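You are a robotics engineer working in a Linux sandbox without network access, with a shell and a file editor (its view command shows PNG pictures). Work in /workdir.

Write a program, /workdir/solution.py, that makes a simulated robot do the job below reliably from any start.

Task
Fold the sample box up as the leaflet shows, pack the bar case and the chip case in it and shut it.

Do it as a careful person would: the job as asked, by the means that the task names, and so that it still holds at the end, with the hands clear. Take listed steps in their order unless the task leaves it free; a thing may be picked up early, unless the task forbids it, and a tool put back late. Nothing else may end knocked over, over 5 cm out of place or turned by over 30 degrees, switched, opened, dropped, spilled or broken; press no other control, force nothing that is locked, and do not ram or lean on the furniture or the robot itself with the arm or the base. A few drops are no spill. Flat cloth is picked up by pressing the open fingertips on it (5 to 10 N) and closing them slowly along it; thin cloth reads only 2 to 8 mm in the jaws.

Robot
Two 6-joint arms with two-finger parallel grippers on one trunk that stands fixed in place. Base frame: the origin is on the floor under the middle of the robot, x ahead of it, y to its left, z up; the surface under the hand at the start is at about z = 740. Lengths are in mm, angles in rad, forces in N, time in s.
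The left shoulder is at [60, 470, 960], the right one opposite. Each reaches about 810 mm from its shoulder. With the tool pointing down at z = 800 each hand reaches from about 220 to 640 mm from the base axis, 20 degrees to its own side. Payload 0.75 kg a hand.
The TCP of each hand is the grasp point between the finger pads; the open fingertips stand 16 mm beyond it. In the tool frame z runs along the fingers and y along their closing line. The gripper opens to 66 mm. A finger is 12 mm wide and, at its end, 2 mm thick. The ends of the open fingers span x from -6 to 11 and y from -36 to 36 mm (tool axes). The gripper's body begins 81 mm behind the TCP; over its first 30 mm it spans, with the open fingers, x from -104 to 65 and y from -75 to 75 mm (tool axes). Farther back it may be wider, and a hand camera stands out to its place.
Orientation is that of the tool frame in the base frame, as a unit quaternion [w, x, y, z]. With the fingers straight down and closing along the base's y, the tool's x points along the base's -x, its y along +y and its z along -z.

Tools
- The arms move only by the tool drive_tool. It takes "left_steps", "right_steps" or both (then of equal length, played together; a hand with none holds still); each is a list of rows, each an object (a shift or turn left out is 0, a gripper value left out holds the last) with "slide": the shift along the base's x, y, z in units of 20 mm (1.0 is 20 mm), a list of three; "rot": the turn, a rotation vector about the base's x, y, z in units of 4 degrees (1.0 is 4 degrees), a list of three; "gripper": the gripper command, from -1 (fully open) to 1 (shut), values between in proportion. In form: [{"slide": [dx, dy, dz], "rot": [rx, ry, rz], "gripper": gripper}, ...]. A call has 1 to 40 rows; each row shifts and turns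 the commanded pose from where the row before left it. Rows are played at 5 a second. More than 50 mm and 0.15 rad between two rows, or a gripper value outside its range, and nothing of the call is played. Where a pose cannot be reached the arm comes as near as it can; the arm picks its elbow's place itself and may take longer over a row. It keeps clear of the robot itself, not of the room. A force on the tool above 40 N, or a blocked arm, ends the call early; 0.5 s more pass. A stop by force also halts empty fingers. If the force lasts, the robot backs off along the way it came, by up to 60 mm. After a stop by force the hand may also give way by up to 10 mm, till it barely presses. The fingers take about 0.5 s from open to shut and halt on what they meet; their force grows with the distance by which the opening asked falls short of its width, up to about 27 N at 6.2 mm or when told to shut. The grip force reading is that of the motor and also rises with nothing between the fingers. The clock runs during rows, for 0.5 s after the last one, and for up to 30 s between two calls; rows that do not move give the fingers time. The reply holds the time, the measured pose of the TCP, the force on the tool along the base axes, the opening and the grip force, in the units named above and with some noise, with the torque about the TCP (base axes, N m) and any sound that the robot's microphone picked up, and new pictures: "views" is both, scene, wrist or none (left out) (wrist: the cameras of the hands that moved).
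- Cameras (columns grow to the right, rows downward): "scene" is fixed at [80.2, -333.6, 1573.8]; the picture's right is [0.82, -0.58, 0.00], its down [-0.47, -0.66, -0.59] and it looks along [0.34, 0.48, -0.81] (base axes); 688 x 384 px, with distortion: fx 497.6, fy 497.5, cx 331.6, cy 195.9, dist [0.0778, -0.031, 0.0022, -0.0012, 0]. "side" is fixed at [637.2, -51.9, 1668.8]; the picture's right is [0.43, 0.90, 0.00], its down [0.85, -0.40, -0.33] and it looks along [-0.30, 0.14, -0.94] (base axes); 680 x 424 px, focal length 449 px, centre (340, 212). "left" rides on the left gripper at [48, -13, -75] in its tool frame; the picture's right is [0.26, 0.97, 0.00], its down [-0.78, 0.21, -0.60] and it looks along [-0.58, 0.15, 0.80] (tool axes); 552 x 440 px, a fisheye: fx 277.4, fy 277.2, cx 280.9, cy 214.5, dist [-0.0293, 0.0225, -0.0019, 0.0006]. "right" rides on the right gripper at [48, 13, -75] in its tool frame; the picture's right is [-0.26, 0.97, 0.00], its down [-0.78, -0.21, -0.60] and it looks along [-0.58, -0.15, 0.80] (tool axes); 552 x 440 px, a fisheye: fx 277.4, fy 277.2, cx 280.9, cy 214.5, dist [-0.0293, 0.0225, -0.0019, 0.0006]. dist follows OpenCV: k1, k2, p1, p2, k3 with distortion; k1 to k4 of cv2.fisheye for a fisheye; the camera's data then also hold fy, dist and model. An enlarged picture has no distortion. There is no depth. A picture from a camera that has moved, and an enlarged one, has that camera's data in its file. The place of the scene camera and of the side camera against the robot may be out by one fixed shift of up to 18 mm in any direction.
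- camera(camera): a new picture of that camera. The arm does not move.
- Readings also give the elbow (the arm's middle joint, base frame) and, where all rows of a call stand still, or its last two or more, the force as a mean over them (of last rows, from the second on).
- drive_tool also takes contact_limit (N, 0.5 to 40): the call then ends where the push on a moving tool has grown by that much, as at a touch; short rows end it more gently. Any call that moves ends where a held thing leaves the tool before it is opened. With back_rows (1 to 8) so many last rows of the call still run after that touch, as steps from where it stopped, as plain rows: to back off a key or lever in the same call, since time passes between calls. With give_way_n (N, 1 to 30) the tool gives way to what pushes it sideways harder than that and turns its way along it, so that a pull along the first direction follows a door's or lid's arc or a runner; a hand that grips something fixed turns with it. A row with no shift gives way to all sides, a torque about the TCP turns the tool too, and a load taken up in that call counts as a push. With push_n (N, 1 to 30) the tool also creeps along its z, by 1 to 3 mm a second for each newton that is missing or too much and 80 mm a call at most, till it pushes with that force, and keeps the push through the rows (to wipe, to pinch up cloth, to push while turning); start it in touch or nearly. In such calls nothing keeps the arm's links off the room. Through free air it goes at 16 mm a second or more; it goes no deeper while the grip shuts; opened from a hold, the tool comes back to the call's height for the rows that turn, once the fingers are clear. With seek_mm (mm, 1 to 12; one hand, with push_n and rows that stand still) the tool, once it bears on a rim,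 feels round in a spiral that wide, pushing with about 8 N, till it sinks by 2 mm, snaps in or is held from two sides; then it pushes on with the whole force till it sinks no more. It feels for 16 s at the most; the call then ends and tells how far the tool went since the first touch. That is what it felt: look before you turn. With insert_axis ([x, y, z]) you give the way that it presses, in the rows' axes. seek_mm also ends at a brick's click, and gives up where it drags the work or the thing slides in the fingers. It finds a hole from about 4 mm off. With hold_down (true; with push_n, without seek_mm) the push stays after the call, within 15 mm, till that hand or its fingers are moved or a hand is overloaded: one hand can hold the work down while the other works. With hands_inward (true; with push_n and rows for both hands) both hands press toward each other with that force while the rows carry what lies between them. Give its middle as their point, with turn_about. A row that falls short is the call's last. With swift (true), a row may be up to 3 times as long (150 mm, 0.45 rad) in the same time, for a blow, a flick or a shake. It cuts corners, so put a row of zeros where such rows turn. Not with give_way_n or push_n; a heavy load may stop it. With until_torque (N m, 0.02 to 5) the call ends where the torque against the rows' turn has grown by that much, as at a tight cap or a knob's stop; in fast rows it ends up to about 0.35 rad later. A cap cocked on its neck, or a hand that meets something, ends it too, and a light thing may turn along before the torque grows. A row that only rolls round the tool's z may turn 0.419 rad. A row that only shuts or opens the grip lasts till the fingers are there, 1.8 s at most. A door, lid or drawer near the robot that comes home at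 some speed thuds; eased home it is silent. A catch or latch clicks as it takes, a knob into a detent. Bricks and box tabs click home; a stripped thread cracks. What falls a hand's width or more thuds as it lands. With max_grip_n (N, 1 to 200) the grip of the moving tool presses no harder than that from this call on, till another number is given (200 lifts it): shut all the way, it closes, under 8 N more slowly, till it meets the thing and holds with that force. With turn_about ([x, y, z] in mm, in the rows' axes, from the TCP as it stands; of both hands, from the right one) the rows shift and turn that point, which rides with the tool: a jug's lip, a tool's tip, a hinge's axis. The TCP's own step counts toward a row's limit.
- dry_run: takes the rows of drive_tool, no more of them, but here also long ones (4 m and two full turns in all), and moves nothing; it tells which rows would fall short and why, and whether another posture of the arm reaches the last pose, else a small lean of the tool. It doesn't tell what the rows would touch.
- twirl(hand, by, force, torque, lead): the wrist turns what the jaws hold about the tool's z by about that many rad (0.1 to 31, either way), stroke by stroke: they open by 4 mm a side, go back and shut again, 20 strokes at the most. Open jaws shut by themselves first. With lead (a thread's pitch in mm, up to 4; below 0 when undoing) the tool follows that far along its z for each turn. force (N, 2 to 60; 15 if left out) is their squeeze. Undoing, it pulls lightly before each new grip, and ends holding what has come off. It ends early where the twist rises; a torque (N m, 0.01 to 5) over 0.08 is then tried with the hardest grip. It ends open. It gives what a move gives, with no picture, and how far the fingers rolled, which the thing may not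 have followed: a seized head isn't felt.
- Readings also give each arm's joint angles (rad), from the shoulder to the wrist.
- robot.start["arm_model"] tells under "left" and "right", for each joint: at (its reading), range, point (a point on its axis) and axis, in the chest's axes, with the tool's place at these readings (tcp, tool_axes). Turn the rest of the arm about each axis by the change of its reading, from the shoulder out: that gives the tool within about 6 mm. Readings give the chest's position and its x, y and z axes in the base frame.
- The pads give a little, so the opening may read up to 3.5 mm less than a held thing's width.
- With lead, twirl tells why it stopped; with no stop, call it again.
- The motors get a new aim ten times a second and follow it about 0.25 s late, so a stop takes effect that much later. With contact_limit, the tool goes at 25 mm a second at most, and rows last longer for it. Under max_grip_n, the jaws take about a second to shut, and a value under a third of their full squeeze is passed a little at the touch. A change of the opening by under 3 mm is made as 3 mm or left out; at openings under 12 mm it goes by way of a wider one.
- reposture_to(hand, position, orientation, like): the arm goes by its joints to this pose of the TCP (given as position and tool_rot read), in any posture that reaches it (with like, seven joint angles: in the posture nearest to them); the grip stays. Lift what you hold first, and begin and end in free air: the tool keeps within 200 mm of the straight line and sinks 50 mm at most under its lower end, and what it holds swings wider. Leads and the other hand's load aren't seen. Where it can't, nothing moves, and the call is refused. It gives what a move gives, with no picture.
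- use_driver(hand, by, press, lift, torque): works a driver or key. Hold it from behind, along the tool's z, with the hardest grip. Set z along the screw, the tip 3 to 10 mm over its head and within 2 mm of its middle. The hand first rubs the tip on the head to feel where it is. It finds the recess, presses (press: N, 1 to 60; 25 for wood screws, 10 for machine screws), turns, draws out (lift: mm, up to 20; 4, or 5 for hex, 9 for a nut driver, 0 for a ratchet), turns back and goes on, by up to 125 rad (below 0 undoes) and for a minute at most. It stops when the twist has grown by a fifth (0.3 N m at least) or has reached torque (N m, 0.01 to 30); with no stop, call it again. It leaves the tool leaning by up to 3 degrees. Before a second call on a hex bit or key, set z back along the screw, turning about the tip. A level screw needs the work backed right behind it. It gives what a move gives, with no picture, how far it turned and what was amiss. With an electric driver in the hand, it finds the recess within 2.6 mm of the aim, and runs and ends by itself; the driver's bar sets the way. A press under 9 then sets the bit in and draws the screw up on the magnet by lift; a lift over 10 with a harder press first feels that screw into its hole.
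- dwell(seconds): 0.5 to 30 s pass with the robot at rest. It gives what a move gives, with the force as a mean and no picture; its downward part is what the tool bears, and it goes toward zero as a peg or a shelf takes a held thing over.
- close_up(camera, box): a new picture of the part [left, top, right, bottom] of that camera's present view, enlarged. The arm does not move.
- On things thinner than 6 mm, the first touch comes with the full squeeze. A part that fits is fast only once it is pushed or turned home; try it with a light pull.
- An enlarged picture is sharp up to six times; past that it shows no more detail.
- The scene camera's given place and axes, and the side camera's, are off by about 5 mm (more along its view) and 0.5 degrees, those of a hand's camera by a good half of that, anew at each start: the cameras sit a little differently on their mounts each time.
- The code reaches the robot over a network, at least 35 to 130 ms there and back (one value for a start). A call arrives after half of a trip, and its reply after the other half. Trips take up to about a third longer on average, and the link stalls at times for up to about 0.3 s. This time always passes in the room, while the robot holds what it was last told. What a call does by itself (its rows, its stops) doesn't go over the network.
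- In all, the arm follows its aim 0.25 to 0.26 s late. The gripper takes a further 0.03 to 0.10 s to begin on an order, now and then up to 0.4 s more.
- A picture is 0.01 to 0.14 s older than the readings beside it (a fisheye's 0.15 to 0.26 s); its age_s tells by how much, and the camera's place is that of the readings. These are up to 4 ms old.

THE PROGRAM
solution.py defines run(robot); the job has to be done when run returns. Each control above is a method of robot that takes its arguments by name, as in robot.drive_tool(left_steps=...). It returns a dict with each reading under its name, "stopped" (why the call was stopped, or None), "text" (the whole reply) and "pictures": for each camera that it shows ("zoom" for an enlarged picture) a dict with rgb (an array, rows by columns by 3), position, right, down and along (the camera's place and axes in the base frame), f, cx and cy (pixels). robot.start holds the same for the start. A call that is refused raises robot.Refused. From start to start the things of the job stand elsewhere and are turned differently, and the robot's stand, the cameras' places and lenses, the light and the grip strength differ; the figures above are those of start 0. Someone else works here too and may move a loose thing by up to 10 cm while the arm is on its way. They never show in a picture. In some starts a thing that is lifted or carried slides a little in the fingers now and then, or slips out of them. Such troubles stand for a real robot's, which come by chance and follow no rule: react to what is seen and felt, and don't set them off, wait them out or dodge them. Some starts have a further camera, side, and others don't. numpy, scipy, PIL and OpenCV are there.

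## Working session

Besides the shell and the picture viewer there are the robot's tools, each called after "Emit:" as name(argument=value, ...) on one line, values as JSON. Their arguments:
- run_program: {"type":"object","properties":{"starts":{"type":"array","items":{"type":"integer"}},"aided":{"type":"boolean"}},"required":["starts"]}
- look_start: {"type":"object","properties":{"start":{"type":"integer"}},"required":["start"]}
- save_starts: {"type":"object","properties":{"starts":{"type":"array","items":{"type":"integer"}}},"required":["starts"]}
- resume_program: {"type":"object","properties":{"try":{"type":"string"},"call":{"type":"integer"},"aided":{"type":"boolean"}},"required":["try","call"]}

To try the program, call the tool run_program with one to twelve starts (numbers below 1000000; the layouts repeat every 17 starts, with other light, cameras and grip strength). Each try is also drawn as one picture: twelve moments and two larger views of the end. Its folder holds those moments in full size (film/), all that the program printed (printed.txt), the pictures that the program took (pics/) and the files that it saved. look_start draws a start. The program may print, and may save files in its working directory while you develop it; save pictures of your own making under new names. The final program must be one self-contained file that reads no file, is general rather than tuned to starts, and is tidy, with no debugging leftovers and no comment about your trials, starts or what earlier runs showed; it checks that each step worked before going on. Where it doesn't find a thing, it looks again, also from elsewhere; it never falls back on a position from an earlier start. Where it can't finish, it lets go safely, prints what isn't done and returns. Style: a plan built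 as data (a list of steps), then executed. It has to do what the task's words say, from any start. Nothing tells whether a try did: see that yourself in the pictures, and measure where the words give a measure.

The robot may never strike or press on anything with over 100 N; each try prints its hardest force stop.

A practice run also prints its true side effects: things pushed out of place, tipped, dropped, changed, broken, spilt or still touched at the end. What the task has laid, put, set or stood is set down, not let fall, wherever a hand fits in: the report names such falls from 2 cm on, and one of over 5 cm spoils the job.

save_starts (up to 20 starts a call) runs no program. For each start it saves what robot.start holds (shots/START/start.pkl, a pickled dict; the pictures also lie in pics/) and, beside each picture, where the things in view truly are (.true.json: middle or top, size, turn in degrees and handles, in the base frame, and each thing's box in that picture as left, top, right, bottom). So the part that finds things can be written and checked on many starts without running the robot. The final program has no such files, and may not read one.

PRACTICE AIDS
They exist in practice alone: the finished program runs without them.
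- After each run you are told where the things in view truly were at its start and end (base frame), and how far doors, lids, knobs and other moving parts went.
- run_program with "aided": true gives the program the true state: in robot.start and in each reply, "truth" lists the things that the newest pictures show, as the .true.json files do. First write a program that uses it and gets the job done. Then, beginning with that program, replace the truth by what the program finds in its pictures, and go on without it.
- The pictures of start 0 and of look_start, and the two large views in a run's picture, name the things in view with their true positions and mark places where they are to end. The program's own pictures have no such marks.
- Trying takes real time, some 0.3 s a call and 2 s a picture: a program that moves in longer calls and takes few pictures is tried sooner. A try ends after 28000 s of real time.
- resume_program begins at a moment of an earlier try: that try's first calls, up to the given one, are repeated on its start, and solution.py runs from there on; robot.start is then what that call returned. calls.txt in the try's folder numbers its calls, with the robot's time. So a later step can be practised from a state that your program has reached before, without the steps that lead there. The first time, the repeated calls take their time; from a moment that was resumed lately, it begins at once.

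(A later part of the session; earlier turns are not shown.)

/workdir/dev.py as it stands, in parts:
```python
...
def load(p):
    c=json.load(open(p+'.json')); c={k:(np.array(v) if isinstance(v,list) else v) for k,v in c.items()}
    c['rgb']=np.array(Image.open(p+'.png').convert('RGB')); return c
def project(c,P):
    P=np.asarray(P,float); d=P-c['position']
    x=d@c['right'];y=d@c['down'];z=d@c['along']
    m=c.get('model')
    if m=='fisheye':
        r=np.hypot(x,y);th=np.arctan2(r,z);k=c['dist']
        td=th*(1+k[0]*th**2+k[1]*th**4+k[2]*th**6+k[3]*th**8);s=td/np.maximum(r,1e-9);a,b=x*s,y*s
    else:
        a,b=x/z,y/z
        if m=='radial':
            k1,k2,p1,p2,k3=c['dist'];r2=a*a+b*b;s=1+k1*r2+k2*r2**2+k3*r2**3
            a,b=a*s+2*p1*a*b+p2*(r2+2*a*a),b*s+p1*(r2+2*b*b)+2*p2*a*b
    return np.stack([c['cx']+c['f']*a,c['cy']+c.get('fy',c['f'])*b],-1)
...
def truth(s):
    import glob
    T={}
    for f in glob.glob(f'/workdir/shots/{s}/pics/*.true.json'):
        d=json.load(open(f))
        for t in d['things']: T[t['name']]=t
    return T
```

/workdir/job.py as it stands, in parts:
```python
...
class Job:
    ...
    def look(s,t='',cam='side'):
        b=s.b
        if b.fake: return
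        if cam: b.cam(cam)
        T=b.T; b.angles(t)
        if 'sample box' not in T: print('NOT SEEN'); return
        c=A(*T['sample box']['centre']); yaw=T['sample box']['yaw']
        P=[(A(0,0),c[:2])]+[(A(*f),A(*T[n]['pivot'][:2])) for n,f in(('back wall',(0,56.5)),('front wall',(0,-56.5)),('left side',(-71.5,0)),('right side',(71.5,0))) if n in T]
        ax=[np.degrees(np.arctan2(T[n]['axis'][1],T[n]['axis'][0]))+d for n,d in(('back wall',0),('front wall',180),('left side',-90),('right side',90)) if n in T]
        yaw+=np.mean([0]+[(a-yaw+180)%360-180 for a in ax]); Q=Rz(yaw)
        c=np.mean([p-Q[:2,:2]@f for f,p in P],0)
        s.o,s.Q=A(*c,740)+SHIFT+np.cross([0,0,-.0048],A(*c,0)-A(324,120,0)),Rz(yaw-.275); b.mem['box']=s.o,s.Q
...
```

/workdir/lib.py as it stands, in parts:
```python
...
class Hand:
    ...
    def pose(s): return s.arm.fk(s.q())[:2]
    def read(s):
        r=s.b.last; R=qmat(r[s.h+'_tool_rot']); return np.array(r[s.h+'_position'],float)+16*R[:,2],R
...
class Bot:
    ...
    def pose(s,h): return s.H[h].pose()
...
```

View /workdir/a.png

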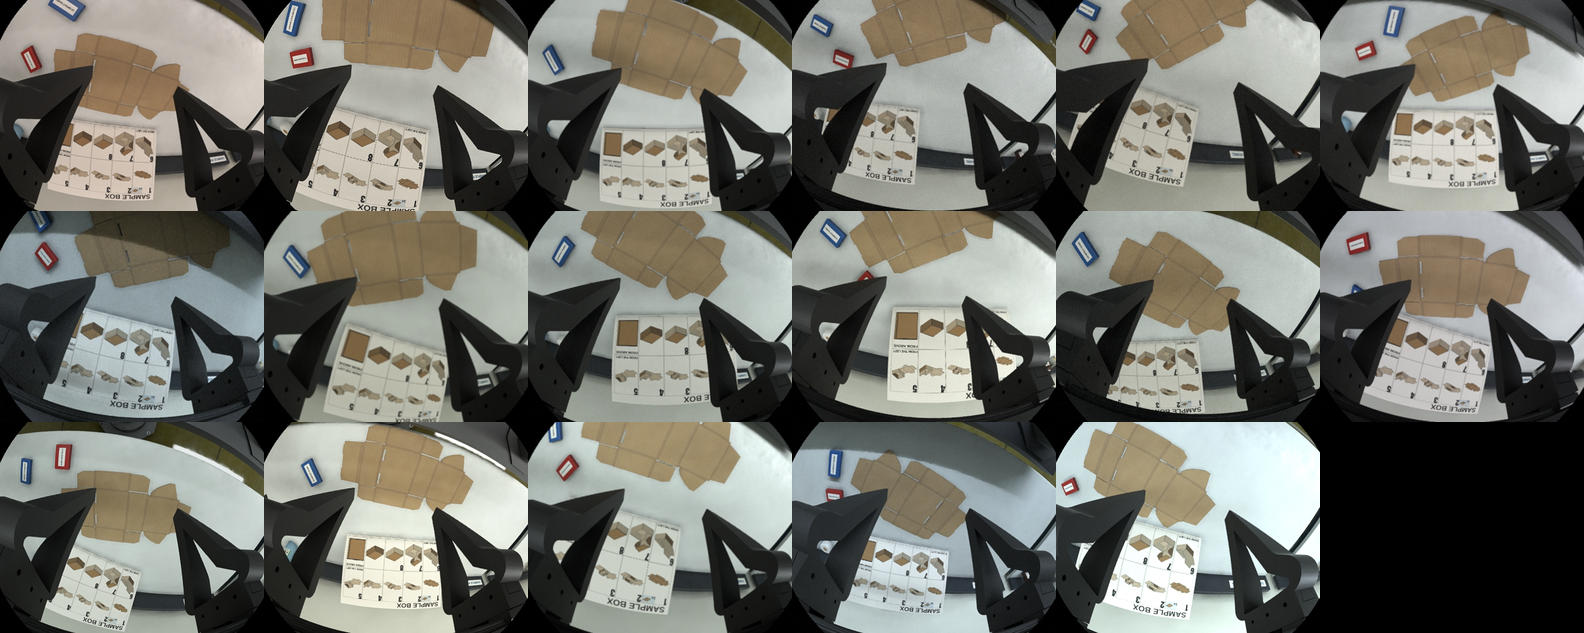

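```bash
cd /workdir; cat > t.py <<'E'
from dev import *
import glob
np.set_printoptions(precision=2,suppress=True,linewidth=200)
def st(rgb):
    f=cv2.GaussianBlur(rgb.astype(np.float32),(0,0),1.5).reshape(-1,3)+2; L=f.mean(1); c=np.log(f[:,0]/f[:,2]); g=np.log(f[:,0]/f[:,1])
    m=L>np.percentile(L,85); m&=c<np.percentile(c[m],20)+.08; c0,g0=np.median(c[m]),np.median(g[m])
    k=(c-c0>.35)&(c-c0<1.1)&(L>40)&(g-g0>.1)&(g-g0<.6); h=(L>15)&(L<.4*np.median(L[m]))&(abs(c-c0)<.3)
    return np.array([np.median(L[m]),c0,g0]),np.array([np.median(L[k]),*np.percentile(c[k]-c0,[10,50,90]),*np.percentile(g[k]-g0,[10,50,90])]),np.percentile(L[h],[50,90])
for f in sorted(glob.glob('runs/046_start13/pics/*left.png'))[::5]: print(f[-12:],*st(load(f[:-4])['rgb']))
for s in range(17): print(s,*st(load(glob.glob(f'shots/{s}/pics/*left.png')[0][:-4])['rgb']))
E
python3 t.py; cat runs/046_start13/printed.txt | cut -c1-150 | grep -v '^\[' | head -120; ls runs/046_start13/pics/*.png | xargs -n1 basename | sed 's/.png//' | tr '\n' ' '
```

```text
000_left.png [235.69   0.03  -0.02] [136.86   0.42   0.44   0.45   0.16   0.17   0.18] [38.27 74.71]
089_left.png [189.02   0.04  -0.02] [127.1    0.42   0.44   0.49   0.17   0.18   0.21] [33.75 54.46]
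114_left.png [206.33   0.03  -0.02] [106.52   0.43   0.46   0.49   0.18   0.19   0.21] [34.13 58.72]
268_left.png [222.39   0.03  -0.02] [100.62   0.44   0.45   0.49   0.17   0.18   0.19] [38.69 57.76]
281_left.png [213.02   0.03  -0.02] [86.49  0.43  0.45  0.64  0.17  0.19  0.26] [34.59 63.59]
299_left.png [191.94   0.03  -0.02] [88.79  0.47  0.53  0.56  0.19  0.21  0.22] [33.14 60.99]
316_left.png [226.38   0.04  -0.01] [111.8    0.41   0.43   0.58   0.17   0.18   0.24] [42.5  59.98]
335_left.png [206.8    0.03  -0.02] [73.48  0.43  0.5   0.59  0.18  0.2   0.24] [34.68 61.3 ]
0 [197.76   0.08   0.04] [114.24   0.43   0.46   0.47   0.18   0.19   0.19] [31.67 50.2 ]
1 [199.69   0.1    0.03] [117.47   0.37   0.39   0.41   0.15   0.15   0.16] [33.65 49.37]
2 [197.84  -0.    -0.03] [115.13   0.42   0.44   0.46   0.17   0.18   0.19] [33.48 50.48]
3 [188.72  -0.01  -0.03] [112.99   0.42   0.45   0.46   0.18   0.19   0.19] [29.07 53.02]
4 [198.19   0.01  -0.02] [114.98   0.43   0.45   0.47   0.18   0.19   0.2 ] [30.26 49.95]
5 [214.52   0.04   0.01] [118.86   0.37   0.38   0.41   0.14   0.15   0.16] [38.44 68.13]
6 [183.16  -0.08  -0.07] [54.33  0.37  0.44  0.48  0.14  0.15  0.16] [37.45 55.89]
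7 [183.24   0.07  -0.01] [106.68   0.38   0.4    0.41   0.15   0.16   0.16] [29.91 44.57]
8 [188.9   -0.03  -0.05] [107.77   0.43   0.45   0.47   0.18   0.19   0.19] [32.28 51.23]
9 [223.39   0.    -0.03] [121.65   0.42   0.44   0.52   0.16   0.17   0.22] [37.23 60.13]
10 [193.02  -0.02  -0.05] [112.67   0.43   0.45   0.47   0.17   0.18   0.19] [29.73 48.83]
11 [202.25  -0.05  -0.02] [117.83   0.42   0.44   0.46   0.18   0.18   0.19] [31.65 57.25]
12 [204.72  -0.03  -0.05] [120.48   0.41   0.43   0.45   0.16   0.16   0.18] [35.43 62.96]
13 [235.69   0.03  -0.02] [136.86   0.42   0.44   0.45   0.16   0.17   0.18] [38.27 74.71]
14 [216.89  -0.04  -0.06] [138.32   0.42   0.44   0.45   0.17   0.18   0.18] [34.51 57.01]
15 [205.78  -0.08  -0.08] [114.21   0.36   0.38   0.4    0.16   0.16   0.17] [45.32 74.3 ]
16 [253.13  -0.04  -0.04] [144.7    0.36   0.38   0.39   0.12   0.13   0.13] [45.49 68.35]
      [324.0, 120.0, 741.0] -2.0 0 
      [324.0, 120.0, 741.0] -2.0 0 
     dragged [372.0, 8.0, 741.0] -4.0 0 
=== MARK placed call 46
      [371.0, 8.0, 741.0] -4.0 0 rs=11
     released [372.0, 8.0, 742.0] -4.0 0 rs=11
      [370.0, 9.0, 741.0] -3.0 0 rbe=-6 rfe=-6 rs=140
      [368.0, 9.0, 741.0] -3.0 0 rbe=-17 rfe=-17 rs=144
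     side done [368.0, 9.0, 742.0] -3.0 0 rbe=-5 rfe=-4 rs=86
      [368.0, 9.0, 741.0] -3.0 0 ls=36 rbe=-5 rfe=-4 rs=86
     released [368.0, 9.0, 742.0] -3.0 0 ls=14 rbe=-5 rfe=-4 rs=86
      [372.0, 8.0, 741.0] -4.0 0 lbe=-10 lfe=-10 ls=143 rbe=-5 rfe=-4 rs=86
      [372.0, 8.0, 741.0] -4.0 0 lbe=-30 lfe=-29 ls=149 rbe=-5 rfe=-4 rs=86
     side done [372.0, 8.0, 742.0] -4.0 0 lbe=-13 lfe=-13 ls=88 rbe=-5 rfe=-4 rs=86
=== MARK side2 call 93
     twisted [372.0, 8.0, 745.0] -4.0 1 fw=-6 iw=3 lbe=153 lfe=-13 ls=89 rbe=-5 rfe=-4 rs=86 wt=2
     ear done [371.0, 9.0, 742.0] -4.0 0 lbe=91 lfe=-13 ls=89 rbe=-5 rfe=-4 rs=85
     twisted [372.0, 9.0, 743.0] -4.0 0 lbe=91 lfe=-13 ls=89 rbe=152 rfe=-4 rs=91
     ear done [372.0, 9.0, 742.0] -4.0 0 lbe=91 lfe=-13 ls=89 rbe=91 rfe=-4 rs=86
=== MARK backears call 116
      [371.0, 8.0, 742.0] -4.0 0 lbe=91 lfe=-13 rbe=91 rfe=-4
     twisted [373.0, 8.0, 742.0] -3.0 0 lbe=91 ls=89 rbe=91 rfe=154 rs=91
     ear done [373.0, 8.0, 741.0] -3.0 0 lbe=91 ls=89 rbe=91 rfe=92 rs=86
CLEAR [140] hands 7 slab 45 table 118
     twisted [373.0, 7.0, 742.0] -3.0 0 lbe=91 lfe=152 ls=88 rbe=91 rfe=92 rs=86
CLEAR [144] hands 7 slab 74 table 119
     ear done [373.0, 7.0, 741.0] -3.0 0 lbe=91 lfe=91 ls=90 rbe=91 rfe=92 rs=86
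=== MARK ears call 148
      [374.0, 8.0, 741.0] -3.0 0 iw=22 lbe=91 lfe=91 rbe=91 rfe=92 wt=9
     released [374.0, 8.0, 742.0] -3.0 0 iw=5 lbe=91 rbe=91 rfe=92 rs=86
     under [375.0, 9.0, 741.0] -3.0 0 iw=8 lbe=91 lfe=91 ls=89 rbe=91 rfe=92 rs=91
     lifted [375.0, 10.0, 741.0] -3.0 0 fw=17 iw=19 lbe=91 lfe=91 ls=89 rbe=91 rfe=92 rs=91 wt=12
     up [375.0, 10.0, 741.0] -3.0 0 fw=89 iw=8 lbe=91 lfe=91 ls=89 rbe=91 rfe=92 rs=91
     front done [374.0, 11.0, 741.0] -3.0 0 fw=50 iw=8 lbe=91 lfe=91 ls=89 rbe=91 rfe=92 rs=91
=== MARK frontup call 178
     175 [374.0, 12.0, 741.0] -3.0 0 fw=90 iw=20 lbe=91 lfe=91 ls=89 rbe=91 rfe=92 rs=91 wt=60
CLEAR [183] hands 7 slab 116 table 91
   (let go, going on)
     250 [374.0, 13.0, 742.0] -4.0 0 fw=90 iw=55 lbe=91 lfe=90 ls=90 rbe=91 rfe=90 rs=90 wt=97
     lean 8 [375.0, 15.0, 741.0] -4.0 0 fw=89 iw=73 lbe=91 lfe=90 ls=90 rbe=91 rfe=90 rs=90 wt=90
     lean 16 [375.0, 15.0, 743.0] -4.0 1 fw=89 iw=102 lbe=91 lfe=90 ls=90 rbe=91 rfe=90 rs=90 wt=72
     lean 22 [375.0, 14.0, 747.0] -4.0 5 fw=89 iw=101 lbe=91 lfe=90 ls=90 rbe=91 rfe=90 rs=90 wt=72
     shut [375.0, 14.0, 747.0] -4.0 6 fw=89 iw=101 lbe=91 lfe=90 ls=90 rbe=91 rfe=90 rs=90 wt=72
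CLEAR [195] hands 4 slab 114 table 77
     back [376.0, 16.0, 744.0] -5.0 2 fw=90 iw=107 lbe=91 lfe=90 ls=90 rbe=91 rfe=90 rs=90 wt=74
CLEAR [197] hands 4 slab 116 table 97
CLEAR [198] hands 4 slab 119 table 118
     inner done [376.0, 15.0, 743.0] -4.0 2 fw=90 iw=102 lbe=91 lfe=90 ls=90 rbe=91 rfe=90 rs=90 wt=77
=== MARK front call 200
      [378.0, 8.0, 741.0] -3.0 0 fw=90 iw=101 lbe=91 lfe=90 ls=90 rbe=91 rfe=90 rs=89 wt=78
   ! heard: click, click
     seated [378.0, 8.0, 742.0] -3.0 0 fw=90 iw=97 lbe=91 lfe=90 ls=90 rbe=91 rfe=90 rs=89 wt=82
      [377.0, 3.0, 742.0] -3.0 0 fw=90 iw=96 lbe=91 lfe=90 ls=90 rbe=91 rfe=90 rs=89 wt=83
=== MARK seated call 219
      [377.0, 2.0, 741.0] -3.0 0 fw=90 iw=96 lbe=91 lfe=90 ls=90 lf=36 rbe=91 rfe=90 rs=89 wt=83
     released [377.0, 1.0, 741.0] -3.0 0 fw=90 iw=96 lbe=91 lfe=90 ls=90 lf=14 rbe=91 rfe=90 rs=89 wt=83
     under [377.0, 1.0, 741.0] -3.0 0 bw=4 fw=90 iw=96 lbe=91 lfe=90 ls=90 lid=4 lf=18 rbe=91 rfe=90 rs=89 wt=83
     grip [376.0, 1.0, 741.0] -3.0 0 bw=6 fw=90 iw=96 lbe=91 lfe=90 ls=90 lid=6 lf=31 rbe=91 rfe=90 rs=89 wt=83
     (3, 30, 25) [376.0, 1.0, 741.0] -3.0 0 bw=12 fw=90 iw=96 lbe=91 lfe=90 ls=90 lid=16 lf=29 rbe=91 rfe=90 rs=89 wt=83
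     (40, 28, 10) [377.0, 1.0, 741.0] -3.0 0 bw=44 fw=90 iw=96 lbe=91 lfe=90 ls=90 lid=21 lf=13 rbe=91 rfe=90 rs=89 wt=83
     (70, 12, 5) [377.0, 1.0, 741.0] -3.0 0 bw=69 fw=90 iw=96 lbe=91 lfe=90 ls=90 lid=14 lf=5 rbe=91 rfe=90 rs=89 wt=83
     (95, 0, 0) [377.0, 1.0, 741.0] -3.0 0 bw=88 fw=90 iw=96 lbe=91 lfe=90 ls=90 lid=11 lf=-3 rbe=91 rfe=90 rs=89 wt=83
     back done [377.0, 1.0, 741.0] -3.0 0 bw=44 fw=90 iw=96 lbe=91 lfe=90 ls=90 lid=7 lf=5 rbe=91 rfe=90 rs=89 wt=83
=== MARK backup call 251
      [377.0, 1.0, 741.0] -3.0 0 bw=44 fw=90 iw=96 lbe=91 lfe=90 ls=90 lid=7 lf=5 rbe=91 rfe=90 rs=89 wt=83
     at wing [377.0, 1.0, 741.0] -3.0 0 bw=44 fw=90 iw=96 lbe=91 lfe=90 ls=90 lid=7 rbe=91 rfe=90 rs=89 wt=83
     twisted [377.0, 1.0, 741.0] -3.0 0 fw=90 iw=96 lbe=91 lfe=90 ls=90 lid=10 rbe=91 rfe=90 rlw=118 rs=89 wt=83
     wing [376.0, 1.0, 741.0] -3.0 0 bw=45 fw=90 iw=96 lbe=91 lfe=90 ls=90 lf=3 rbe=91 rfe=90 rlw=66 rs=89 wt=83
      [376.0, 1.0, 741.0] -3.0 0 bw=45 fw=90 iw=96 lbe=91 lfe=90 ls=90 lf=3 rbe=91 rfe=90 rlw=66 rs=89 wt=83
     nested [376.0, 1.0, 741.0] -3.0 0 bw=45 fw=90 iw=96 lbe=91 lfe=90 ls=90 lid=7 rbe=91 rfe=90 rlw=66 rs=89 wt=83
     100 [376.0, 1.0, 741.0] -3.0 0 fw=90 iw=96 lbe=91 lfe=90 ls=90 lid=7 lf=3 rbe=91 rfe=90 rlw=107 rs=89 wt=83
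     squeezed [376.0, 1.0, 741.0] -3.0 0 fw=90 iw=96 lbe=91 lfe=90 ls=90 lid=6 lf=4 rbe=91 rfe=90 rlw=157 rs=89 wt=83
     wing done [376.0, 1.0, 741.0] -3.0 0 bw=40 fw=90 iw=96 lbe=91 lfe=90 ls=90 lf=4 rbe=91 rfe=90 rlw=92 rs=89 wt=83
      [376.0, 1.0, 741.0] -3.0 0 bw=40 fw=90 iw=96 lbe=91 lfe=90 ls=90 lf=4 rbe=91 rfe=90 rlw=92 rs=89 wt=83
     at wing [376.0, 1.0, 741.0] -3.0 0 bw=40 fw=90 iw=96 lbe=91 lfe=90 ls=90 lid=7 rbe=91 rfe=90 rs=89 wt=83
     twisted [376.0, 1.0, 741.0] -3.0 0 fw=90 iw=96 lbe=91 lfe=90 llw=117 ls=90 lid=6 lf=-5 rbe=91 rfe=90 rs=89 wt=83
     wing [376.0, 1.0, 741.0] -3.0 0 bw=45 fw=90 iw=96 lbe=91 lfe=90 llw=66 ls=90 lf=2 rbe=91 rfe=90 rs=89 wt=83
      [376.0, 1.0, 741.0] -3.0 0 bw=45 fw=90 iw=96 lbe=91 lfe=90 llw=66 ls=90 lf=2 rbe=91 rfe=90 rs=89 wt=83
     nested [376.0, 1.0, 741.0] -3.0 0 bw=45 fw=90 iw=96 lbe=91 lfe=90 llw=66 ls=90 lid=7 rbe=91 rfe=90 rs=89 wt=83
     100 [376.0, 1.0, 741.0] -3.0 0 fw=90 iw=96 lbe=91 lfe=90 llw=107 ls=90 lid=7 lf=2 rbe=91 rfe=90 rs=89 wt=83
     squeezed [376.0, 1.0, 741.0] -3.0 0 fw=90 iw=96 lbe=91 lfe=90 llw=158 ls=90 lid=6 lf=2 rbe=91 rfe=90 rs=89 wt=83
     wing done [376.0, 1.0, 741.0] -3.0 0 bw=42 fw=90 iw=96 lbe=91 lfe=90 llw=94 ls=90 lf=4 rbe=91 rfe=90 rs=89 wt=83
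=== MARK wings call 298
      [376.0, 0.0, 741.0] -3.0 0 fw=90 iw=94 lbe=91 lfe=90 llw=94 ls=90 lid=7 lf=4 rbe=91 rfe=90 rs=89 wt=85
Traceback (most recent call last):
  File "solution.py", line 18, in run
    for n,f in plan[a:names.index(UPTO)+1]: f(); b.mem['done']=n; b.mark(n)
                                            ~^^
  File "solution.py", line 14, in <lambda>
    ('flap',lambda:(j.up('right',850),j.press_top(55),j.flap())),
                                                      ~~~~~~^^
  File "/workdir/job.py", line 152, in flap
    b=s.b; h=s.back; s.look(); s.lid(); bw,lid=b.mem['lid']; K0=(bw,lid,0); K1=(33,12,97)
                               ~~~~~^^
  File "/workdir/job.py", line 131, in lid
    b=s.b; bw,lid=b.mem['lid']=(b.mem.get('lid',(50,22)) if b.fake or 'lid' not in b.T else (b.T['back wall']['now'],b.T['lid']['now'])); d=lambda t:A
                                                                                             ~~~^^^^^^^^^^^^^
KeyError: 'back wall'
000_left 000_right 000_scene 000_side 006_side 025_side 056_side 075_left 078_left 083_left 086_left 089_left 100_left 103_left 108_left 111_left 114_left 123_left 129_left 137_left 143_left 150_side 162_right 168_right 175_right 181_right 192_right 196_right 205_right 207_right 210_right 213_right 218_right 223_right 225_right 227_right 229_right 231_right 233_right 236_right 244_side 248_right 256_side 268_left 271_left 274_left 277_left 279_left 281_left 283_left 285_left 290_left 292_side 296_left 299_left 304_left 305_side 309_left 311_left 313_left 316_left 317_side 320_left 324_left 329_left 330_side 333_left 335_left 337_left 341_left 350_side 
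```

```bash
mkdir -p /workdir/src; cd /workdir; cat > src/1_geometry.py <<'E'
"""Fold the sample box as its leaflet shows, pack both cases in it and shut it.

Lengths are in mm and forces in N; angles are in degrees, but for the arms' joints.
The box frame has u across the box (away from the robot), v from the front wall to the lid
and z up from the table. The "back" hand is the one on the lid's side, the other is the "front" hand.
"""
import re
from collections import namedtuple

import cv2
import numpy as np
from scipy.linalg import block_diag
from scipy.spatial.transform import Rotation

TABLE = 740.0
HANDS = ('left', 'right')


class Trouble(Exception):
    """A step did not go as it should."""


# ---------------------------------------------------------------- geometry

def vec(*parts):
    return np.array(parts, float)


def sin(angle):
    return np.sin(np.radians(angle))


def cos(angle):
    return np.cos(np.radians(angle))


def norm(v):
    return np.linalg.norm(v, axis=-1)


def unit(v):
    return v / np.maximum(norm(v), 1e-9)[..., None]


def rotation(rotvec):
    return Rotation.from_rotvec(rotvec).as_matrix()


def rotvec(matrix):
    return Rotation.from_matrix(matrix).as_rotvec()


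def about(axis, angle):
    """The turn by an angle about a unit axis."""
    x, y, z = axis
    cross = np.array([[0, -z, y], [z, 0, -x], [-y, x, 0]], float)
    return np.eye(3) + sin(angle) * cross + (1 - cos(angle)) * cross @ cross


def rot_x(angle):
    return about((1, 0, 0), angle)


def rot_y(angle):
    return about((0, 1, 0), angle)


def rot_z(angle):
    return about((0, 0, 1), angle)


def tool_axes(along, closing):
    """Tool axes with the fingers along one direction and closing along another."""
    z = unit(along)
    y = unit(closing - z * (closing @ z))
    return np.column_stack([np.cross(y, z), y, z])


DOWN = tool_axes(vec(0, 0, -1), vec(0, 1, 0))


class Arm:
    """Kinematics from the six moving joints to the middle between the fingertips."""
    JOINTS = [0, 1, 3, 4, 5, 6]

    def __init__(self, model, chest):
        self.zero = np.array(model['at'])[self.JOINTS]
        self.limits = np.array(model['range'])[self.JOINTS]
        self.points = np.array(model['point'])[self.JOINTS] + chest
        self.axes = unit(np.array(model['axis'])[self.JOINTS])
        self.tool = Rotation.from_matrix(np.array(model['tool_axes']).T).as_matrix()
        self.tips = np.array(model['tcp']) + chest + 16 * self.tool[:, 2]

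    def forward(self, joints):
        """The tips' place, the tool's axes and the Jacobian (shift above, turn below)."""
        turn, shift, points, axes = np.eye(3), np.zeros(3), [], []
        for point, axis, angle in zip(self.points, self.axes, np.degrees(joints - self.zero)):
            points.append(turn @ point + shift)
            axes.append(turn @ axis)
            turn = turn @ about(axis, angle)
            shift = points[-1] - turn @ point
        tips, axes = turn @ self.tips + shift, np.array(axes)
        return tips, turn @ self.tool, np.vstack([np.cross(axes, tips - points).T, axes.T])

    def inverse(self, tips, axes, joints):
        """The joints near the given ones that reach a pose."""
        joints = np.array(joints, float)
        for _ in range(40):
            place, turn, jacobian = self.forward(joints)
            error = np.r_[tips - place, 200 * rotvec(axes @ turn.T)]
            if np.abs(error).max() < 0.01:
                break
            jacobian[3:] *= 200
            step = np.linalg.solve(jacobian.T @ jacobian + 4 * np.eye(6), jacobian.T @ error)
            joints += step * min(1, 0.3 / np.abs(step).max())
        return joints

    def solve(self, tips, axes):
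        """The joints that reach a pose in the working posture, elbow up."""
        joints = vec(0.8, 0.6, 1.5, 0, 1, 0)
        _, turn, jacobian = self.forward(joints)
        roll = np.arctan2(axes[:, 0] @ turn[:, 1], axes[:, 0] @ turn[:, 0])
        joints[5] = roll * np.sign(jacobian[3:, 5] @ turn[:, 2])
        joints = self.inverse(tips, axes, joints)
        joints[5] = (joints[5] + np.pi) % (2 * np.pi) - np.pi
        return joints

    def ease(self, tips, axes):
        """Above zero where a pose is clear of full stretch, a straight wrist and the joints' stops."""
        joints = self.solve(tips, axes)
        stretch = norm(tips - 216 * axes[:, 2] - self.points[1])
        room = min((joints - self.limits[:, 0]).min(), (self.limits[:, 1] - joints).min())
        return min((590 - stretch) / 100, joints[4] - 0.3, 2 * room)


E
cat > src/2_models.py <<'E'
# ---------------------------------------------------------------- the things

Panel = namedtuple('Panel', 'parent hinge outward outline')
CARD = 3.0


def blank():
    """The flat blank's panels; those at +u are 'far', those at -u 'near'."""
    def both(*half):
        return [*half, *[(-u, v) for u, v in half[::-1]]]

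    panels = {
        'base': Panel(None, None, None, both((71.5, -56.5), (71.5, 56.5))),
        'front wall': Panel('base', (0, -56.5), (0, -1), both((72, -114.3), (72, -56.5))),
        'wall top': Panel('front wall', (0, -114.3), (0, -1), both((68.5, -121.2), (68.5, -114.3))),
        'inner wall': Panel('wall top', (0, -121.2), (0, -1), both((66, -177.5), (68.5, -121.2))),
        'back wall': Panel('base', (0, 56.5), (0, 1), both((71.5, 56.5), (71.5, 114.6))),
        'lid': Panel('back wall', (0, 114.6), (0, 1), both((67.5, 114.6), (67.5, 217.4))),
        'flap': Panel('lid', (0, 217.4), (0, 1), both((62, 217.4), (50.5, 267.5)))}
    side = [(71.5, -53.3), (129.5, -53.3), (129.5, 53.3), (71.5, 53.3)]
    ear = [(74.5, 53.3), (128, 53.3), (128, 93), (118, 113), (74.5, 113)]
    wing = [(66.7, 121), (76, 123), (87, 130), (98, 144), (108, 160), (117, 176), (117, 191), (66.7, 211)]
    tab = [(21, -177.5), (23, -180.3), (55, -180.3), (57, -177.5)]
    for name, s in (('far', 1), ('near', -1)):
        panels[f'{name} side'] = Panel('base', (s * 71.5, 0), (s, 0), side * vec(s, 1))
        panels[f'{name} wing'] = Panel('lid', (s * 66.7, 0), (s, 0), wing * vec(s, 1))
        panels[f'{name} tab'] = Panel('inner wall', (0, -177.5), (0, -1), tab * vec(s, 1))
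        for end, e in (('back', 1), ('front', -1)):
            panels[f'{name} {end} ear'] = Panel(f'{name} side', (0, e * 53.3), (0, e), ear * vec(s, e))
    return panels


class Thing:
    """Convex slabs on hinges that lie on the table, and what is known of their pose.

    tint weighs a colour so that the thing comes out above a grey ground; hue bounds that share of
    its brightness. mirror is -1 where the thing's v runs to the robot's right.
    """

    def __init__(self, name, panels, thickness, tint, hue):
        self.name, self.panels, self.thickness, self.tint, self.hue = name, panels, thickness, tint, hue
        self.pose, self.mirror = np.zeros(3), 1
        self.angles = dict.fromkeys(panels, 0.0)
        self.doubts = dict.fromkeys(panels, 0.0)
        self.planes = np.tile(vec(0, 0, 1, 1e6), (len(panels), 10, 1))
        self.corners, samples = [], []
        for i, panel in enumerate(panels.values()):
            outline = np.c_[panel.outline, np.zeros(len(panel.outline))]
            faces = [vec(0, 0, s * thickness / 2) for s in (1, -1)]
            self.corners.append(np.vstack([outline + face for face in faces]))
            planes = [np.r_[unit(face), thickness / 2] for face in faces]
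            for a, b in zip(outline, np.roll(outline, -1, 0)):
                normal = np.cross(unit(b - a), (0, 0, 1))
                normal *= np.sign(normal @ (a - outline.mean(0)))
                planes.append(np.r_[normal, normal @ a])
                edges = [(a + face, b + face) for face in faces] + [(a + faces[0], a + faces[1])]
                for start, end in edges:
                    count = int((norm(end - start) - 3) / 4)
                    for along in (np.arange(count) + 1) / (count + 1):
                        samples.append(np.r_[i, start + along * (end - start), unit(end - start)])
            self.planes[i, :len(planes)] = planes
        samples = np.array(samples)
        self.owner, self.points, self.tangents = samples[:, 0].astype(int), samples[:, 1:4], samples[:, 4:]

    def frame(self, pose=None):
        """The origin and the axes of the thing's own frame."""
        x, y, yaw = self.pose if pose is None else pose
        return vec(x, y, TABLE), rot_z(yaw) * vec(1, self.mirror, 1)

    def placed(self, pose=None, angles=None):
        """For each panel the turn and the shift from the flat drawing to the robot's frame."""
        angles = {**self.angles, **(angles or {})}
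        origin, axes = self.frame(pose)
        found = {}
        for name, panel in self.panels.items():
            if panel.parent is None:
                found[name] = axes, origin + vec(0, 0, self.thickness / 2)
                continue
            turn, shift = found[panel.parent]
            fold, hinge = about((panel.outward[1], -panel.outward[0], 0), angles[name]), vec(*panel.hinge, 0)
            found[name] = turn @ fold, shift + turn @ (hinge - fold @ hinge)
        return np.array([f[0] for f in found.values()]), np.array([f[1] for f in found.values()])

    def edges(self, placed):
        """Points along all edges, and the edges' directions there."""
        turns, shifts = placed[0][self.owner], placed[1][self.owner]
        return np.einsum('nij,nj->ni', turns, self.points) + shifts, np.einsum('nij,nj->ni', turns, self.tangents)

    def depth(self, placed, eye, rays):
        """How far along each ray the thing is hit; infinite where it is missed."""
        normals = np.einsum('nij,nmj->nmi', placed[0], self.planes[..., :3])
        gaps = self.planes[..., 3] - np.einsum('nmi,ni->nm', normals, eye - placed[1])
        rates = (normals.reshape(-1, 3) @ rays.T).reshape(*gaps.shape, -1) + 1e-12
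        hits = gaps[..., None] / rates
        enter, leave = np.where(rates < 0, hits, 0).max(1), np.where(rates > 0, hits, np.inf).min(1)
        return np.where(enter < leave, enter, np.inf).min(0)


def sample_box():
    return Thing('sample box', blank(), CARD, vec(1, 0, -1), (0.24, 1.0))


def case(name, length, width, tint):
    outline = [(-1, -1), (1, -1), (1, 1), (-1, 1)] * vec(length, width) / 2
    return Thing(name, {name: Panel(None, None, None, outline)}, 16.0, tint, (0.6, 3.0))


E
cat > src/3_sight.py <<'E'
# ---------------------------------------------------------------- seeing

def white_of(rgb):
    """The colour that a camera gives to the table, scaled to a mean of 1."""
    pixels = cv2.GaussianBlur(rgb.astype(np.float32), (0, 0), 1.5).reshape(-1, 3) + 2
    light = pixels.mean(1)
    pixels = pixels[(light > np.percentile(light, 70)) & (pixels.max(1) < 252)]
    warmth = np.log(pixels[:, 0] / pixels[:, 2])
    white = np.median(pixels[np.abs(warmth - np.percentile(warmth, 30)) < 0.06], 0)
    return white / white.mean()


def sample(image, pixels):
    pixels = pixels.astype(np.float32)
    return cv2.remap(image, pixels[..., 0], pixels[..., 1], cv2.INTER_LINEAR)


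class View:
    """A picture with its camera's lens and pose."""

    def __init__(self, shot, white):
        self.shot = shot
        self.eye = np.array(shot['position'], float)
        self.axes = np.column_stack([shot['right'], shot['down'], shot['along']])
        self.colour = cv2.GaussianBlur(shot['rgb'].astype(np.float32), (0, 0), 0.7) / white.astype(np.float32)
        self.light = self.colour.mean(-1) + 4

    def project(self, points):
        shot = self.shot
        x, y, z = np.moveaxis((points - self.eye) @ self.axes, -1, 0)
        if shot.get('model') == 'fisheye':
            radius = np.maximum(np.hypot(x, y), 1e-9)
            angle = np.minimum(np.arctan2(radius, z), 1.6)
            scale = angle * np.polyval([*shot['dist'][::-1], 1], angle ** 2) / radius
            x, y = x * scale, y * scale
        else:
            x, y = x / np.maximum(z, 1e-3), y / np.maximum(z, 1e-3)
            if shot.get('model'):
                k1, k2, p1, p2, k3 = shot['dist']
                square = np.minimum(x * x + y * y, 1.2)
                scale = np.polyval([k3, k2, k1, 1], square)
                x, y = (x * scale + 2 * p1 * x * y + p2 * (square + 2 * x * x),
                        y * scale + 2 * p2 * x * y + p1 * (square + 2 * y * y))
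        pixels = np.stack([shot['cx'] + shot['f'] * x, shot['cy'] + shot.get('fy', shot['f']) * y], -1)
        return np.clip(pixels, -9999, 9999)

    def shows(self, pixels):
        return ((pixels > 3) & (pixels < vec(*self.light.shape[::-1]) - 4)).all(-1)

    def tinted(self, thing):
        return self.colour @ thing.tint.astype(np.float32)

    def evidence(self, thing):
        """1 where the thing's colour shows, -1 on bare ground, 0 on what is dark or of another colour."""
        smooth = cv2.GaussianBlur(self.colour, (0, 0), 1.0)
        light = smooth.mean(-1) + 4
        share = smooth @ thing.tint.astype(np.float32) / light
        lit = np.percentile(light, 92)
        own = (share > thing.hue[0]) & (share < thing.hue[1]) & (light > 0.1 * lit)
        ground = (np.ptp(smooth, axis=-1) < 0.2 * light) & (light > 0.42 * lit)
        return own.astype(np.float32) - ground


def locate(thing, views, yaws, reach, cell=4.0):
    """Search the table within reach of the thing's last place; return the best match (up to 1) and its pose."""
    half = int((reach + 340) / cell)
    steps = np.arange(-half, half + 1) * cell
    ground = np.dstack([*np.meshgrid(thing.pose[0] + steps, thing.pose[1] + steps), np.full((len(steps),) * 2, TABLE)])
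    plans = [sample(view.evidence(thing), view.project(ground)) for view in views]
    size = int(340 / cell)
    best = -np.inf, None
    for yaw in yaws:
        turns, shifts = thing.placed(vec(*thing.pose[:2], yaw))
        score, area = 0, 0
        for view, plan in zip(views, plans):
            shape = np.zeros((2 * size + 1,) * 2, np.uint8)
            for corners, turn, shift in zip(thing.corners, turns, shifts):
                rays = corners @ turn.T + shift - view.eye
                cast = view.eye[:2] + rays[:, :2] * (TABLE - view.eye[2]) / np.minimum(rays[:, 2:], -10)
                cv2.fillConvexPoly(shape, cv2.convexHull(np.int32(16 * ((cast - thing.pose[:2]) / cell + size))), 1, shift=4)
            pattern = 2.0 * shape - cv2.dilate(shape, np.ones((7, 7), np.uint8))
            score = score + cv2.matchTemplate(plan, pattern.astype(np.float32), cv2.TM_CCORR)
            area += np.abs(pattern).sum()
        row, column = np.unravel_index(score.argmax(), score.shape)
        if score[row, column] / area > best[0]:
            best = score[row, column] / area, vec(*(thing.pose[:2] + (vec(column, row) - half + size) * cell), yaw)
    return best


def visible_edges(thing, view, placed):
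    """The edge samples in sight: their numbers, pixels, outward normals, and which of them face bare ground."""
    points, tangents = thing.edges(placed)
    pixels = view.project(points)
    seen = np.flatnonzero(view.shows(pixels))
    rays = points[seen] - view.eye
    seen = seen[thing.depth(placed, view.eye, rays) > 1 - 0.7 / norm(rays)]
    rays = unit(points[seen] - view.eye)
    aside = unit(np.cross(rays, tangents[seen]))
    free = [[np.isinf(thing.depth(placed, view.eye, rays + s * gap * aside)) for gap in (0.001, 0.012)] for s in (1, -1)]
    free = np.all(free, 1)
    aside[free[1]] *= -1
    along = unit(view.project(points[seen] + 0.1 * tangents[seen]) - pixels[seen])
    normals = along[:, ::-1] * vec(1, -1)
    normals *= np.sign(((view.project(points[seen] + 0.1 * aside) - pixels[seen]) * normals).sum(1))[:, None]
    return seen, pixels[seen], normals, free[0] != free[1]


def strongest(steps, allowed, offsets, span):
    """For each profile the offset of its highest allowed step, and whether there is one."""
    score = np.where(allowed, steps, 0) * (1 - 0.5 * (offsets / span) ** 2)
    rows, best = np.arange(len(score)), np.clip(score.argmax(1), 1, len(offsets) - 2)
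    before, peak, after = (steps[rows, best + k] for k in (-1, 0, 1))
    fine = np.clip(0.5 * (before - after) / np.minimum(before - 2 * peak + after, -1e-6), -1, 1)
    return offsets[best] + 0.5 * fine, score.max(1) > 2


def profiles(image, pixels, normals, span):
    """Across each edge sample: the offsets, the fall of the image there, and its values inside and outside."""
    offsets = np.arange(-span - 3, span + 3.1, 0.5)
    values = sample(image, pixels[:, None] + normals[:, None] * offsets[:, None])
    return offsets[6:-6], values[:, 4:-8] - values[:, 8:-4], values[:, :-12], values[:, 12:]


def outline_offsets(thing, view, pixels, normals, span):
    """How far outward of each pixel the thing's colour gives way to the ground, and where it does so at all."""
    offsets, steps, inside, outside = profiles(view.tinted(thing), pixels, normals, span)
    _, _, light_inside, light_outside = profiles(view.light, pixels, normals, span)
    allowed = (inside > thing.hue[0] * light_inside) & (outside / light_outside < 0.55 * inside / light_inside)
    return strongest(steps, allowed & (light_outside > 0.75 * light_inside), offsets, span)


def robust_step(jacobian, offsets, found, span, weight, pull):
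    """The change of the unknowns that best explains the edge offsets, and its information matrix."""
    step = np.zeros(len(pull))
    for turn in range(6):
        misfit = (offsets - jacobian @ step) / max(0.8, span / (2 + turn))
        weights = found / (1 + misfit ** 2) ** 2 / max(1, span / 4) ** 2
        information = jacobian.T @ (jacobian * weights[:, None]) + weight
        step = np.linalg.solve(information, jacobian.T @ (weights * offsets) + pull)
    return step, information


Fit = namedtuple('Fit', 'change covariance angles doubts found against')


def fit(thing, view, camera, covariance, first=np.zeros(3), spans=(24, 16, 10, 6, 4, 3, 3)):
    """Fit the thing's outline to a hand's picture.

    The unknowns are the change of its pose (3), of the arm's joint errors (6), of the camera's seat (3)
    and of its doubtful creases. camera gives the camera's pose for such joint errors.
    """
    creases = [name for name, doubt in thing.doubts.items() if doubt]
    weight = np.linalg.inv(block_diag(covariance, np.diag([0.004 ** 2] * 3 + [thing.doubts[c] ** 2 for c in creases])))
    nudges = np.diag([0.05] * 3 + [1e-4] * 9 + [0.05] * len(creases))

    def pose_all(unknowns):
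        view.eye, axes = camera(unknowns[3:9])
        view.axes = axes @ rotation(unknowns[9:12])
        angles = {c: thing.angles[c] + change for c, change in zip(creases, unknowns[12:])}
        return thing.placed(thing.pose + unknowns[:3], angles), angles

    unknowns = np.r_[first, np.zeros(len(weight) - 3)]
    for span in spans:
        seen, pixels, normals, outer = visible_edges(thing, view, pose_all(unknowns)[0])
        if outer.sum() < 12:
            return Fit(np.zeros(9), covariance, {}, {}, 0, 0)
        seen, pixels, normals = seen[outer], pixels[outer], normals[outer]
        offsets, found = outline_offsets(thing, view, pixels, normals, span)
        jacobian = np.empty((len(seen), len(unknowns)))
        for i, nudge in enumerate(nudges):
            points = thing.edges(pose_all(unknowns + nudge)[0])[0][seen]
            jacobian[:, i] = ((view.project(points) - pixels) * normals).sum(1) / nudge[i]
        step, information = robust_step(jacobian, offsets, found, span, weight, -weight @ unknowns)
        unknowns += step
    found &= np.abs(offsets - jacobian @ step) < 2
    inside, outside = sample(view.evidence(thing), pixels + normals * vec(-5, 5)[:, None, None])
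    against = ~found & ((inside < -0.5) | (outside > 0.5))
    covariance = np.linalg.inv(information)
    doubts = dict(zip(creases, np.sqrt(np.diag(covariance)[12:])))
    return Fit(unknowns[:9], covariance[:9, :9], pose_all(unknowns)[1], doubts, found.sum(), against.sum())


E
cat > tv.py <<'E'
# offline vision test helpers
import glob,pickle,time,sys,json
exec(''.join(open(f).read() for f in sorted(glob.glob('/workdir/src/[123]_*.py'))))
from dev import load,truth
np.set_printoptions(precision=1,suppress=True,linewidth=200)
def qmat(q): return Rotation.from_quat([q[1],q[2],q[3],q[0]]).as_matrix()
def rig(S,h):
    arm=Arm(S['arm_model'][h],vec(0,0,960)); R=qmat(S[h+'_tool_rot']); p=np.array(S[h+'_position'])+16*R[:,2]; c=S['pictures'][h]
    return arm,R.T@(c['position']-p),R.T@np.column_stack([c['right'],c['down'],c['along']])
def camera_of(rg,c,off=np.zeros(6)):
    arm,mp,mR=rg; R=np.column_stack([c['right'],c['down'],c['along']])@mR.T; R=Rotation.from_matrix(R).as_matrix(); q=arm.solve(c['position']-R@mp,R)+off
    def cam(e):
        p,R,_=arm.forward(q+e); return p+R@mp,R@mR
    return cam
def draw(thing,view,placed,scale=1):
    im=cv2.resize(view.shot['rgb'],None,fx=scale,fy=scale,interpolation=cv2.INTER_CUBIC)
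    seen,px,n,outer=visible_edges(thing,view,placed); off,found=outline_offsets(thing,view,px,n,3)
    for p,o,f in zip(px,outer,found): cv2.circle(im,tuple(np.int32(((p+.5)*scale-.5)*16)),16,(0,255,255) if not o else (0,255,0) if f else (255,0,0),-1,shift=4)
    return im
def sheet(ims,cols,out='/workdir/a.png',scale=1):
    h=max(i.shape[0] for i in ims); w=max(i.shape[1] for i in ims); M=np.zeros((h*((len(ims)+cols-1)//cols),w*cols,3),np.uint8)
    for k,i in enumerate(ims): M[k//cols*h:k//cols*h+i.shape[0],k%cols*w:k%cols*w+i.shape[1]]=i
    cv2.imwrite(out,cv2.resize(M,None,fx=scale,fy=scale,interpolation=cv2.INTER_AREA)[...,::-1])
E
cat > t.py <<'E'
from tv import *
for s in range(17):
    S=pickle.load(open(f'shots/{s}/start.pkl','rb')); T=truth(s); t0=time.time()
    V={k:View(c,white_of(c['rgb'])) for k,c in S['pictures'].items()}
    box=sample_box(); box.pose=vec(400,80,0); sc,box.pose=locate(box,[V['left'],V['right'],V['scene']],range(-180,180,6),300,6.)
    out=f"{s} {sc:.2f} {box.pose-[*T['sample box']['centre'][:2],T['sample box']['yaw']]} {time.time()-t0:.1f}s"
    for h in HANDS:
        sc,p=locate(box,[V[h]],box.pose[2]+np.arange(-12,13,3),60)
        r=fit(box,V[h],camera_of(rig(S,h),S['pictures'][h]),np.diag([20**2]*2+[5**2]+[.03**2]*6),p-box.pose); out+=f" | {h} {sc:.2f} {r.found} {r.against}"
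    for c in(case('bar case',95,50,vec(-1,0,1)),case('chip case',80,52,vec(1,-1,0))):
        c.pose=vec(400,-100,0); sc,p=locate(c,[V['right'],V['scene']],range(-90,90,10),300); t=T[c.name]; d=p-[*t['centre'][:2],t['yaw']]; d[2]=(d[2]+90)%180-90; out+=f" | {sc:.2f} {d}"
    print(out,f'{time.time()-t0:.1f}s')
E
python3 t.py
```

```text
0 0.63 [-4.  0.  2.] 0.5s | left 0.72 253 0 | right 0.51 117 0 | 0.28 [-6.  9.  2.] | 0.52 [-1.  6. -3.] 1.2s
1 0.47 [19.  2.  2.] 0.5s | left 0.67 199 0 | right 0.12 64 0 | 0.19 [343. 148.  42.] | 0.43 [13.  3.  4.] 1.1s
2 0.72 [ 5.  1. -3.] 0.5s | left 0.84 268 0 | right 0.78 180 0 | 0.39 [ 4. -7. -5.] | 0.32 [  7. -12.  -8.] 1.0s
3 0.51 [ 1.  7. -1.] 0.5s | left 0.64 179 4 | right 0.40 144 0 | 0.44 [7. 7. 0.] | 0.51 [10. 11. -1.] 1.0s
4 0.64 [ 1. -9. -3.] 0.5s | left 0.62 166 1 | right 0.63 130 0 | 0.39 [ 3. -8. -6.] | 0.52 [  6. -10.  -3.] 1.0s
5 0.60 [4. 3. 3.] 0.5s | left 0.83 345 0 | right 0.66 171 0 | 0.19 [-12.   2.  -2.] | 0.32 [-2. -2.  1.] 1.0s
6 0.64 [-2.  3.  1.] 0.5s | left 0.69 192 1 | right 0.73 207 0 | 0.20 [ 11. -10.  10.] | 0.39 [17.  0.  2.] 1.0s
7 0.61 [ 6.  8. -1.] 0.5s | left 0.81 217 0 | right 0.41 112 0 | 0.33 [ 6. -1. -5.] | 0.30 [  8. -14.  12.] 1.1s
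8 0.68 [ -2. -12.   4.] 0.5s | left 0.72 233 0 | right 0.73 244 0 | 0.32 [1. 0. 0.] | 0.38 [-10. -23.  -1.] 1.0s
9 0.48 [-5. 10.  0.] 0.5s | left 0.49 175 0 | right 0.42 168 0 | 0.33 [ 3. -8. -3.] | 0.32 [5. 7. 0.] 1.0s
10 0.58 [ -4. -16.   8.] 0.5s | left 0.72 296 0 | right 0.57 123 0 | 0.23 [2. 1. 5.] | 0.33 [ 8. 19.  7.] 1.1s
11 0.65 [-5. 14. -2.] 0.5s | left 0.75 313 0 | right 0.54 98 1 | 0.26 [-8. -4.  2.] | 0.45 [-7.  9.  2.] 1.1s
12 0.56 [ 11. -22.   0.] 0.5s | left 0.74 241 0 | right 0.56 257 0 | 0.27 [24. -1. -2.] | 0.32 [ 17.   4. -11.] 1.1s
13 0.66 [4. 8. 2.] 0.5s | left 0.83 306 1 | right 0.64 131 0 | 0.39 [1. 3. 3.] | 0.29 [ 0. -8. -5.] 1.1s
14 0.64 [-3. -4.  1.] 0.5s | left 0.60 189 0 | right 0.61 141 0 | 0.36 [-4. -8.  0.] | 0.49 [ 4. -5. -3.] 1.1s
15 0.69 [  2. -11.   0.] 0.5s | left 0.78 290 0 | right 0.45 264 1 | 0.35 [ 3.  2. -5.] | 0.38 [ 7.  5. -2.] 1.2s
16 0.50 [ 9. 18. -2.] 0.5s | left 0.84 300 0 | right 0.00 0 0 | 0.20 [ 8. 14. -2.] | 0.25 [16. 17.  0.] 1.0s<string>:370: RuntimeWarning: invalid value encountered in divide
```

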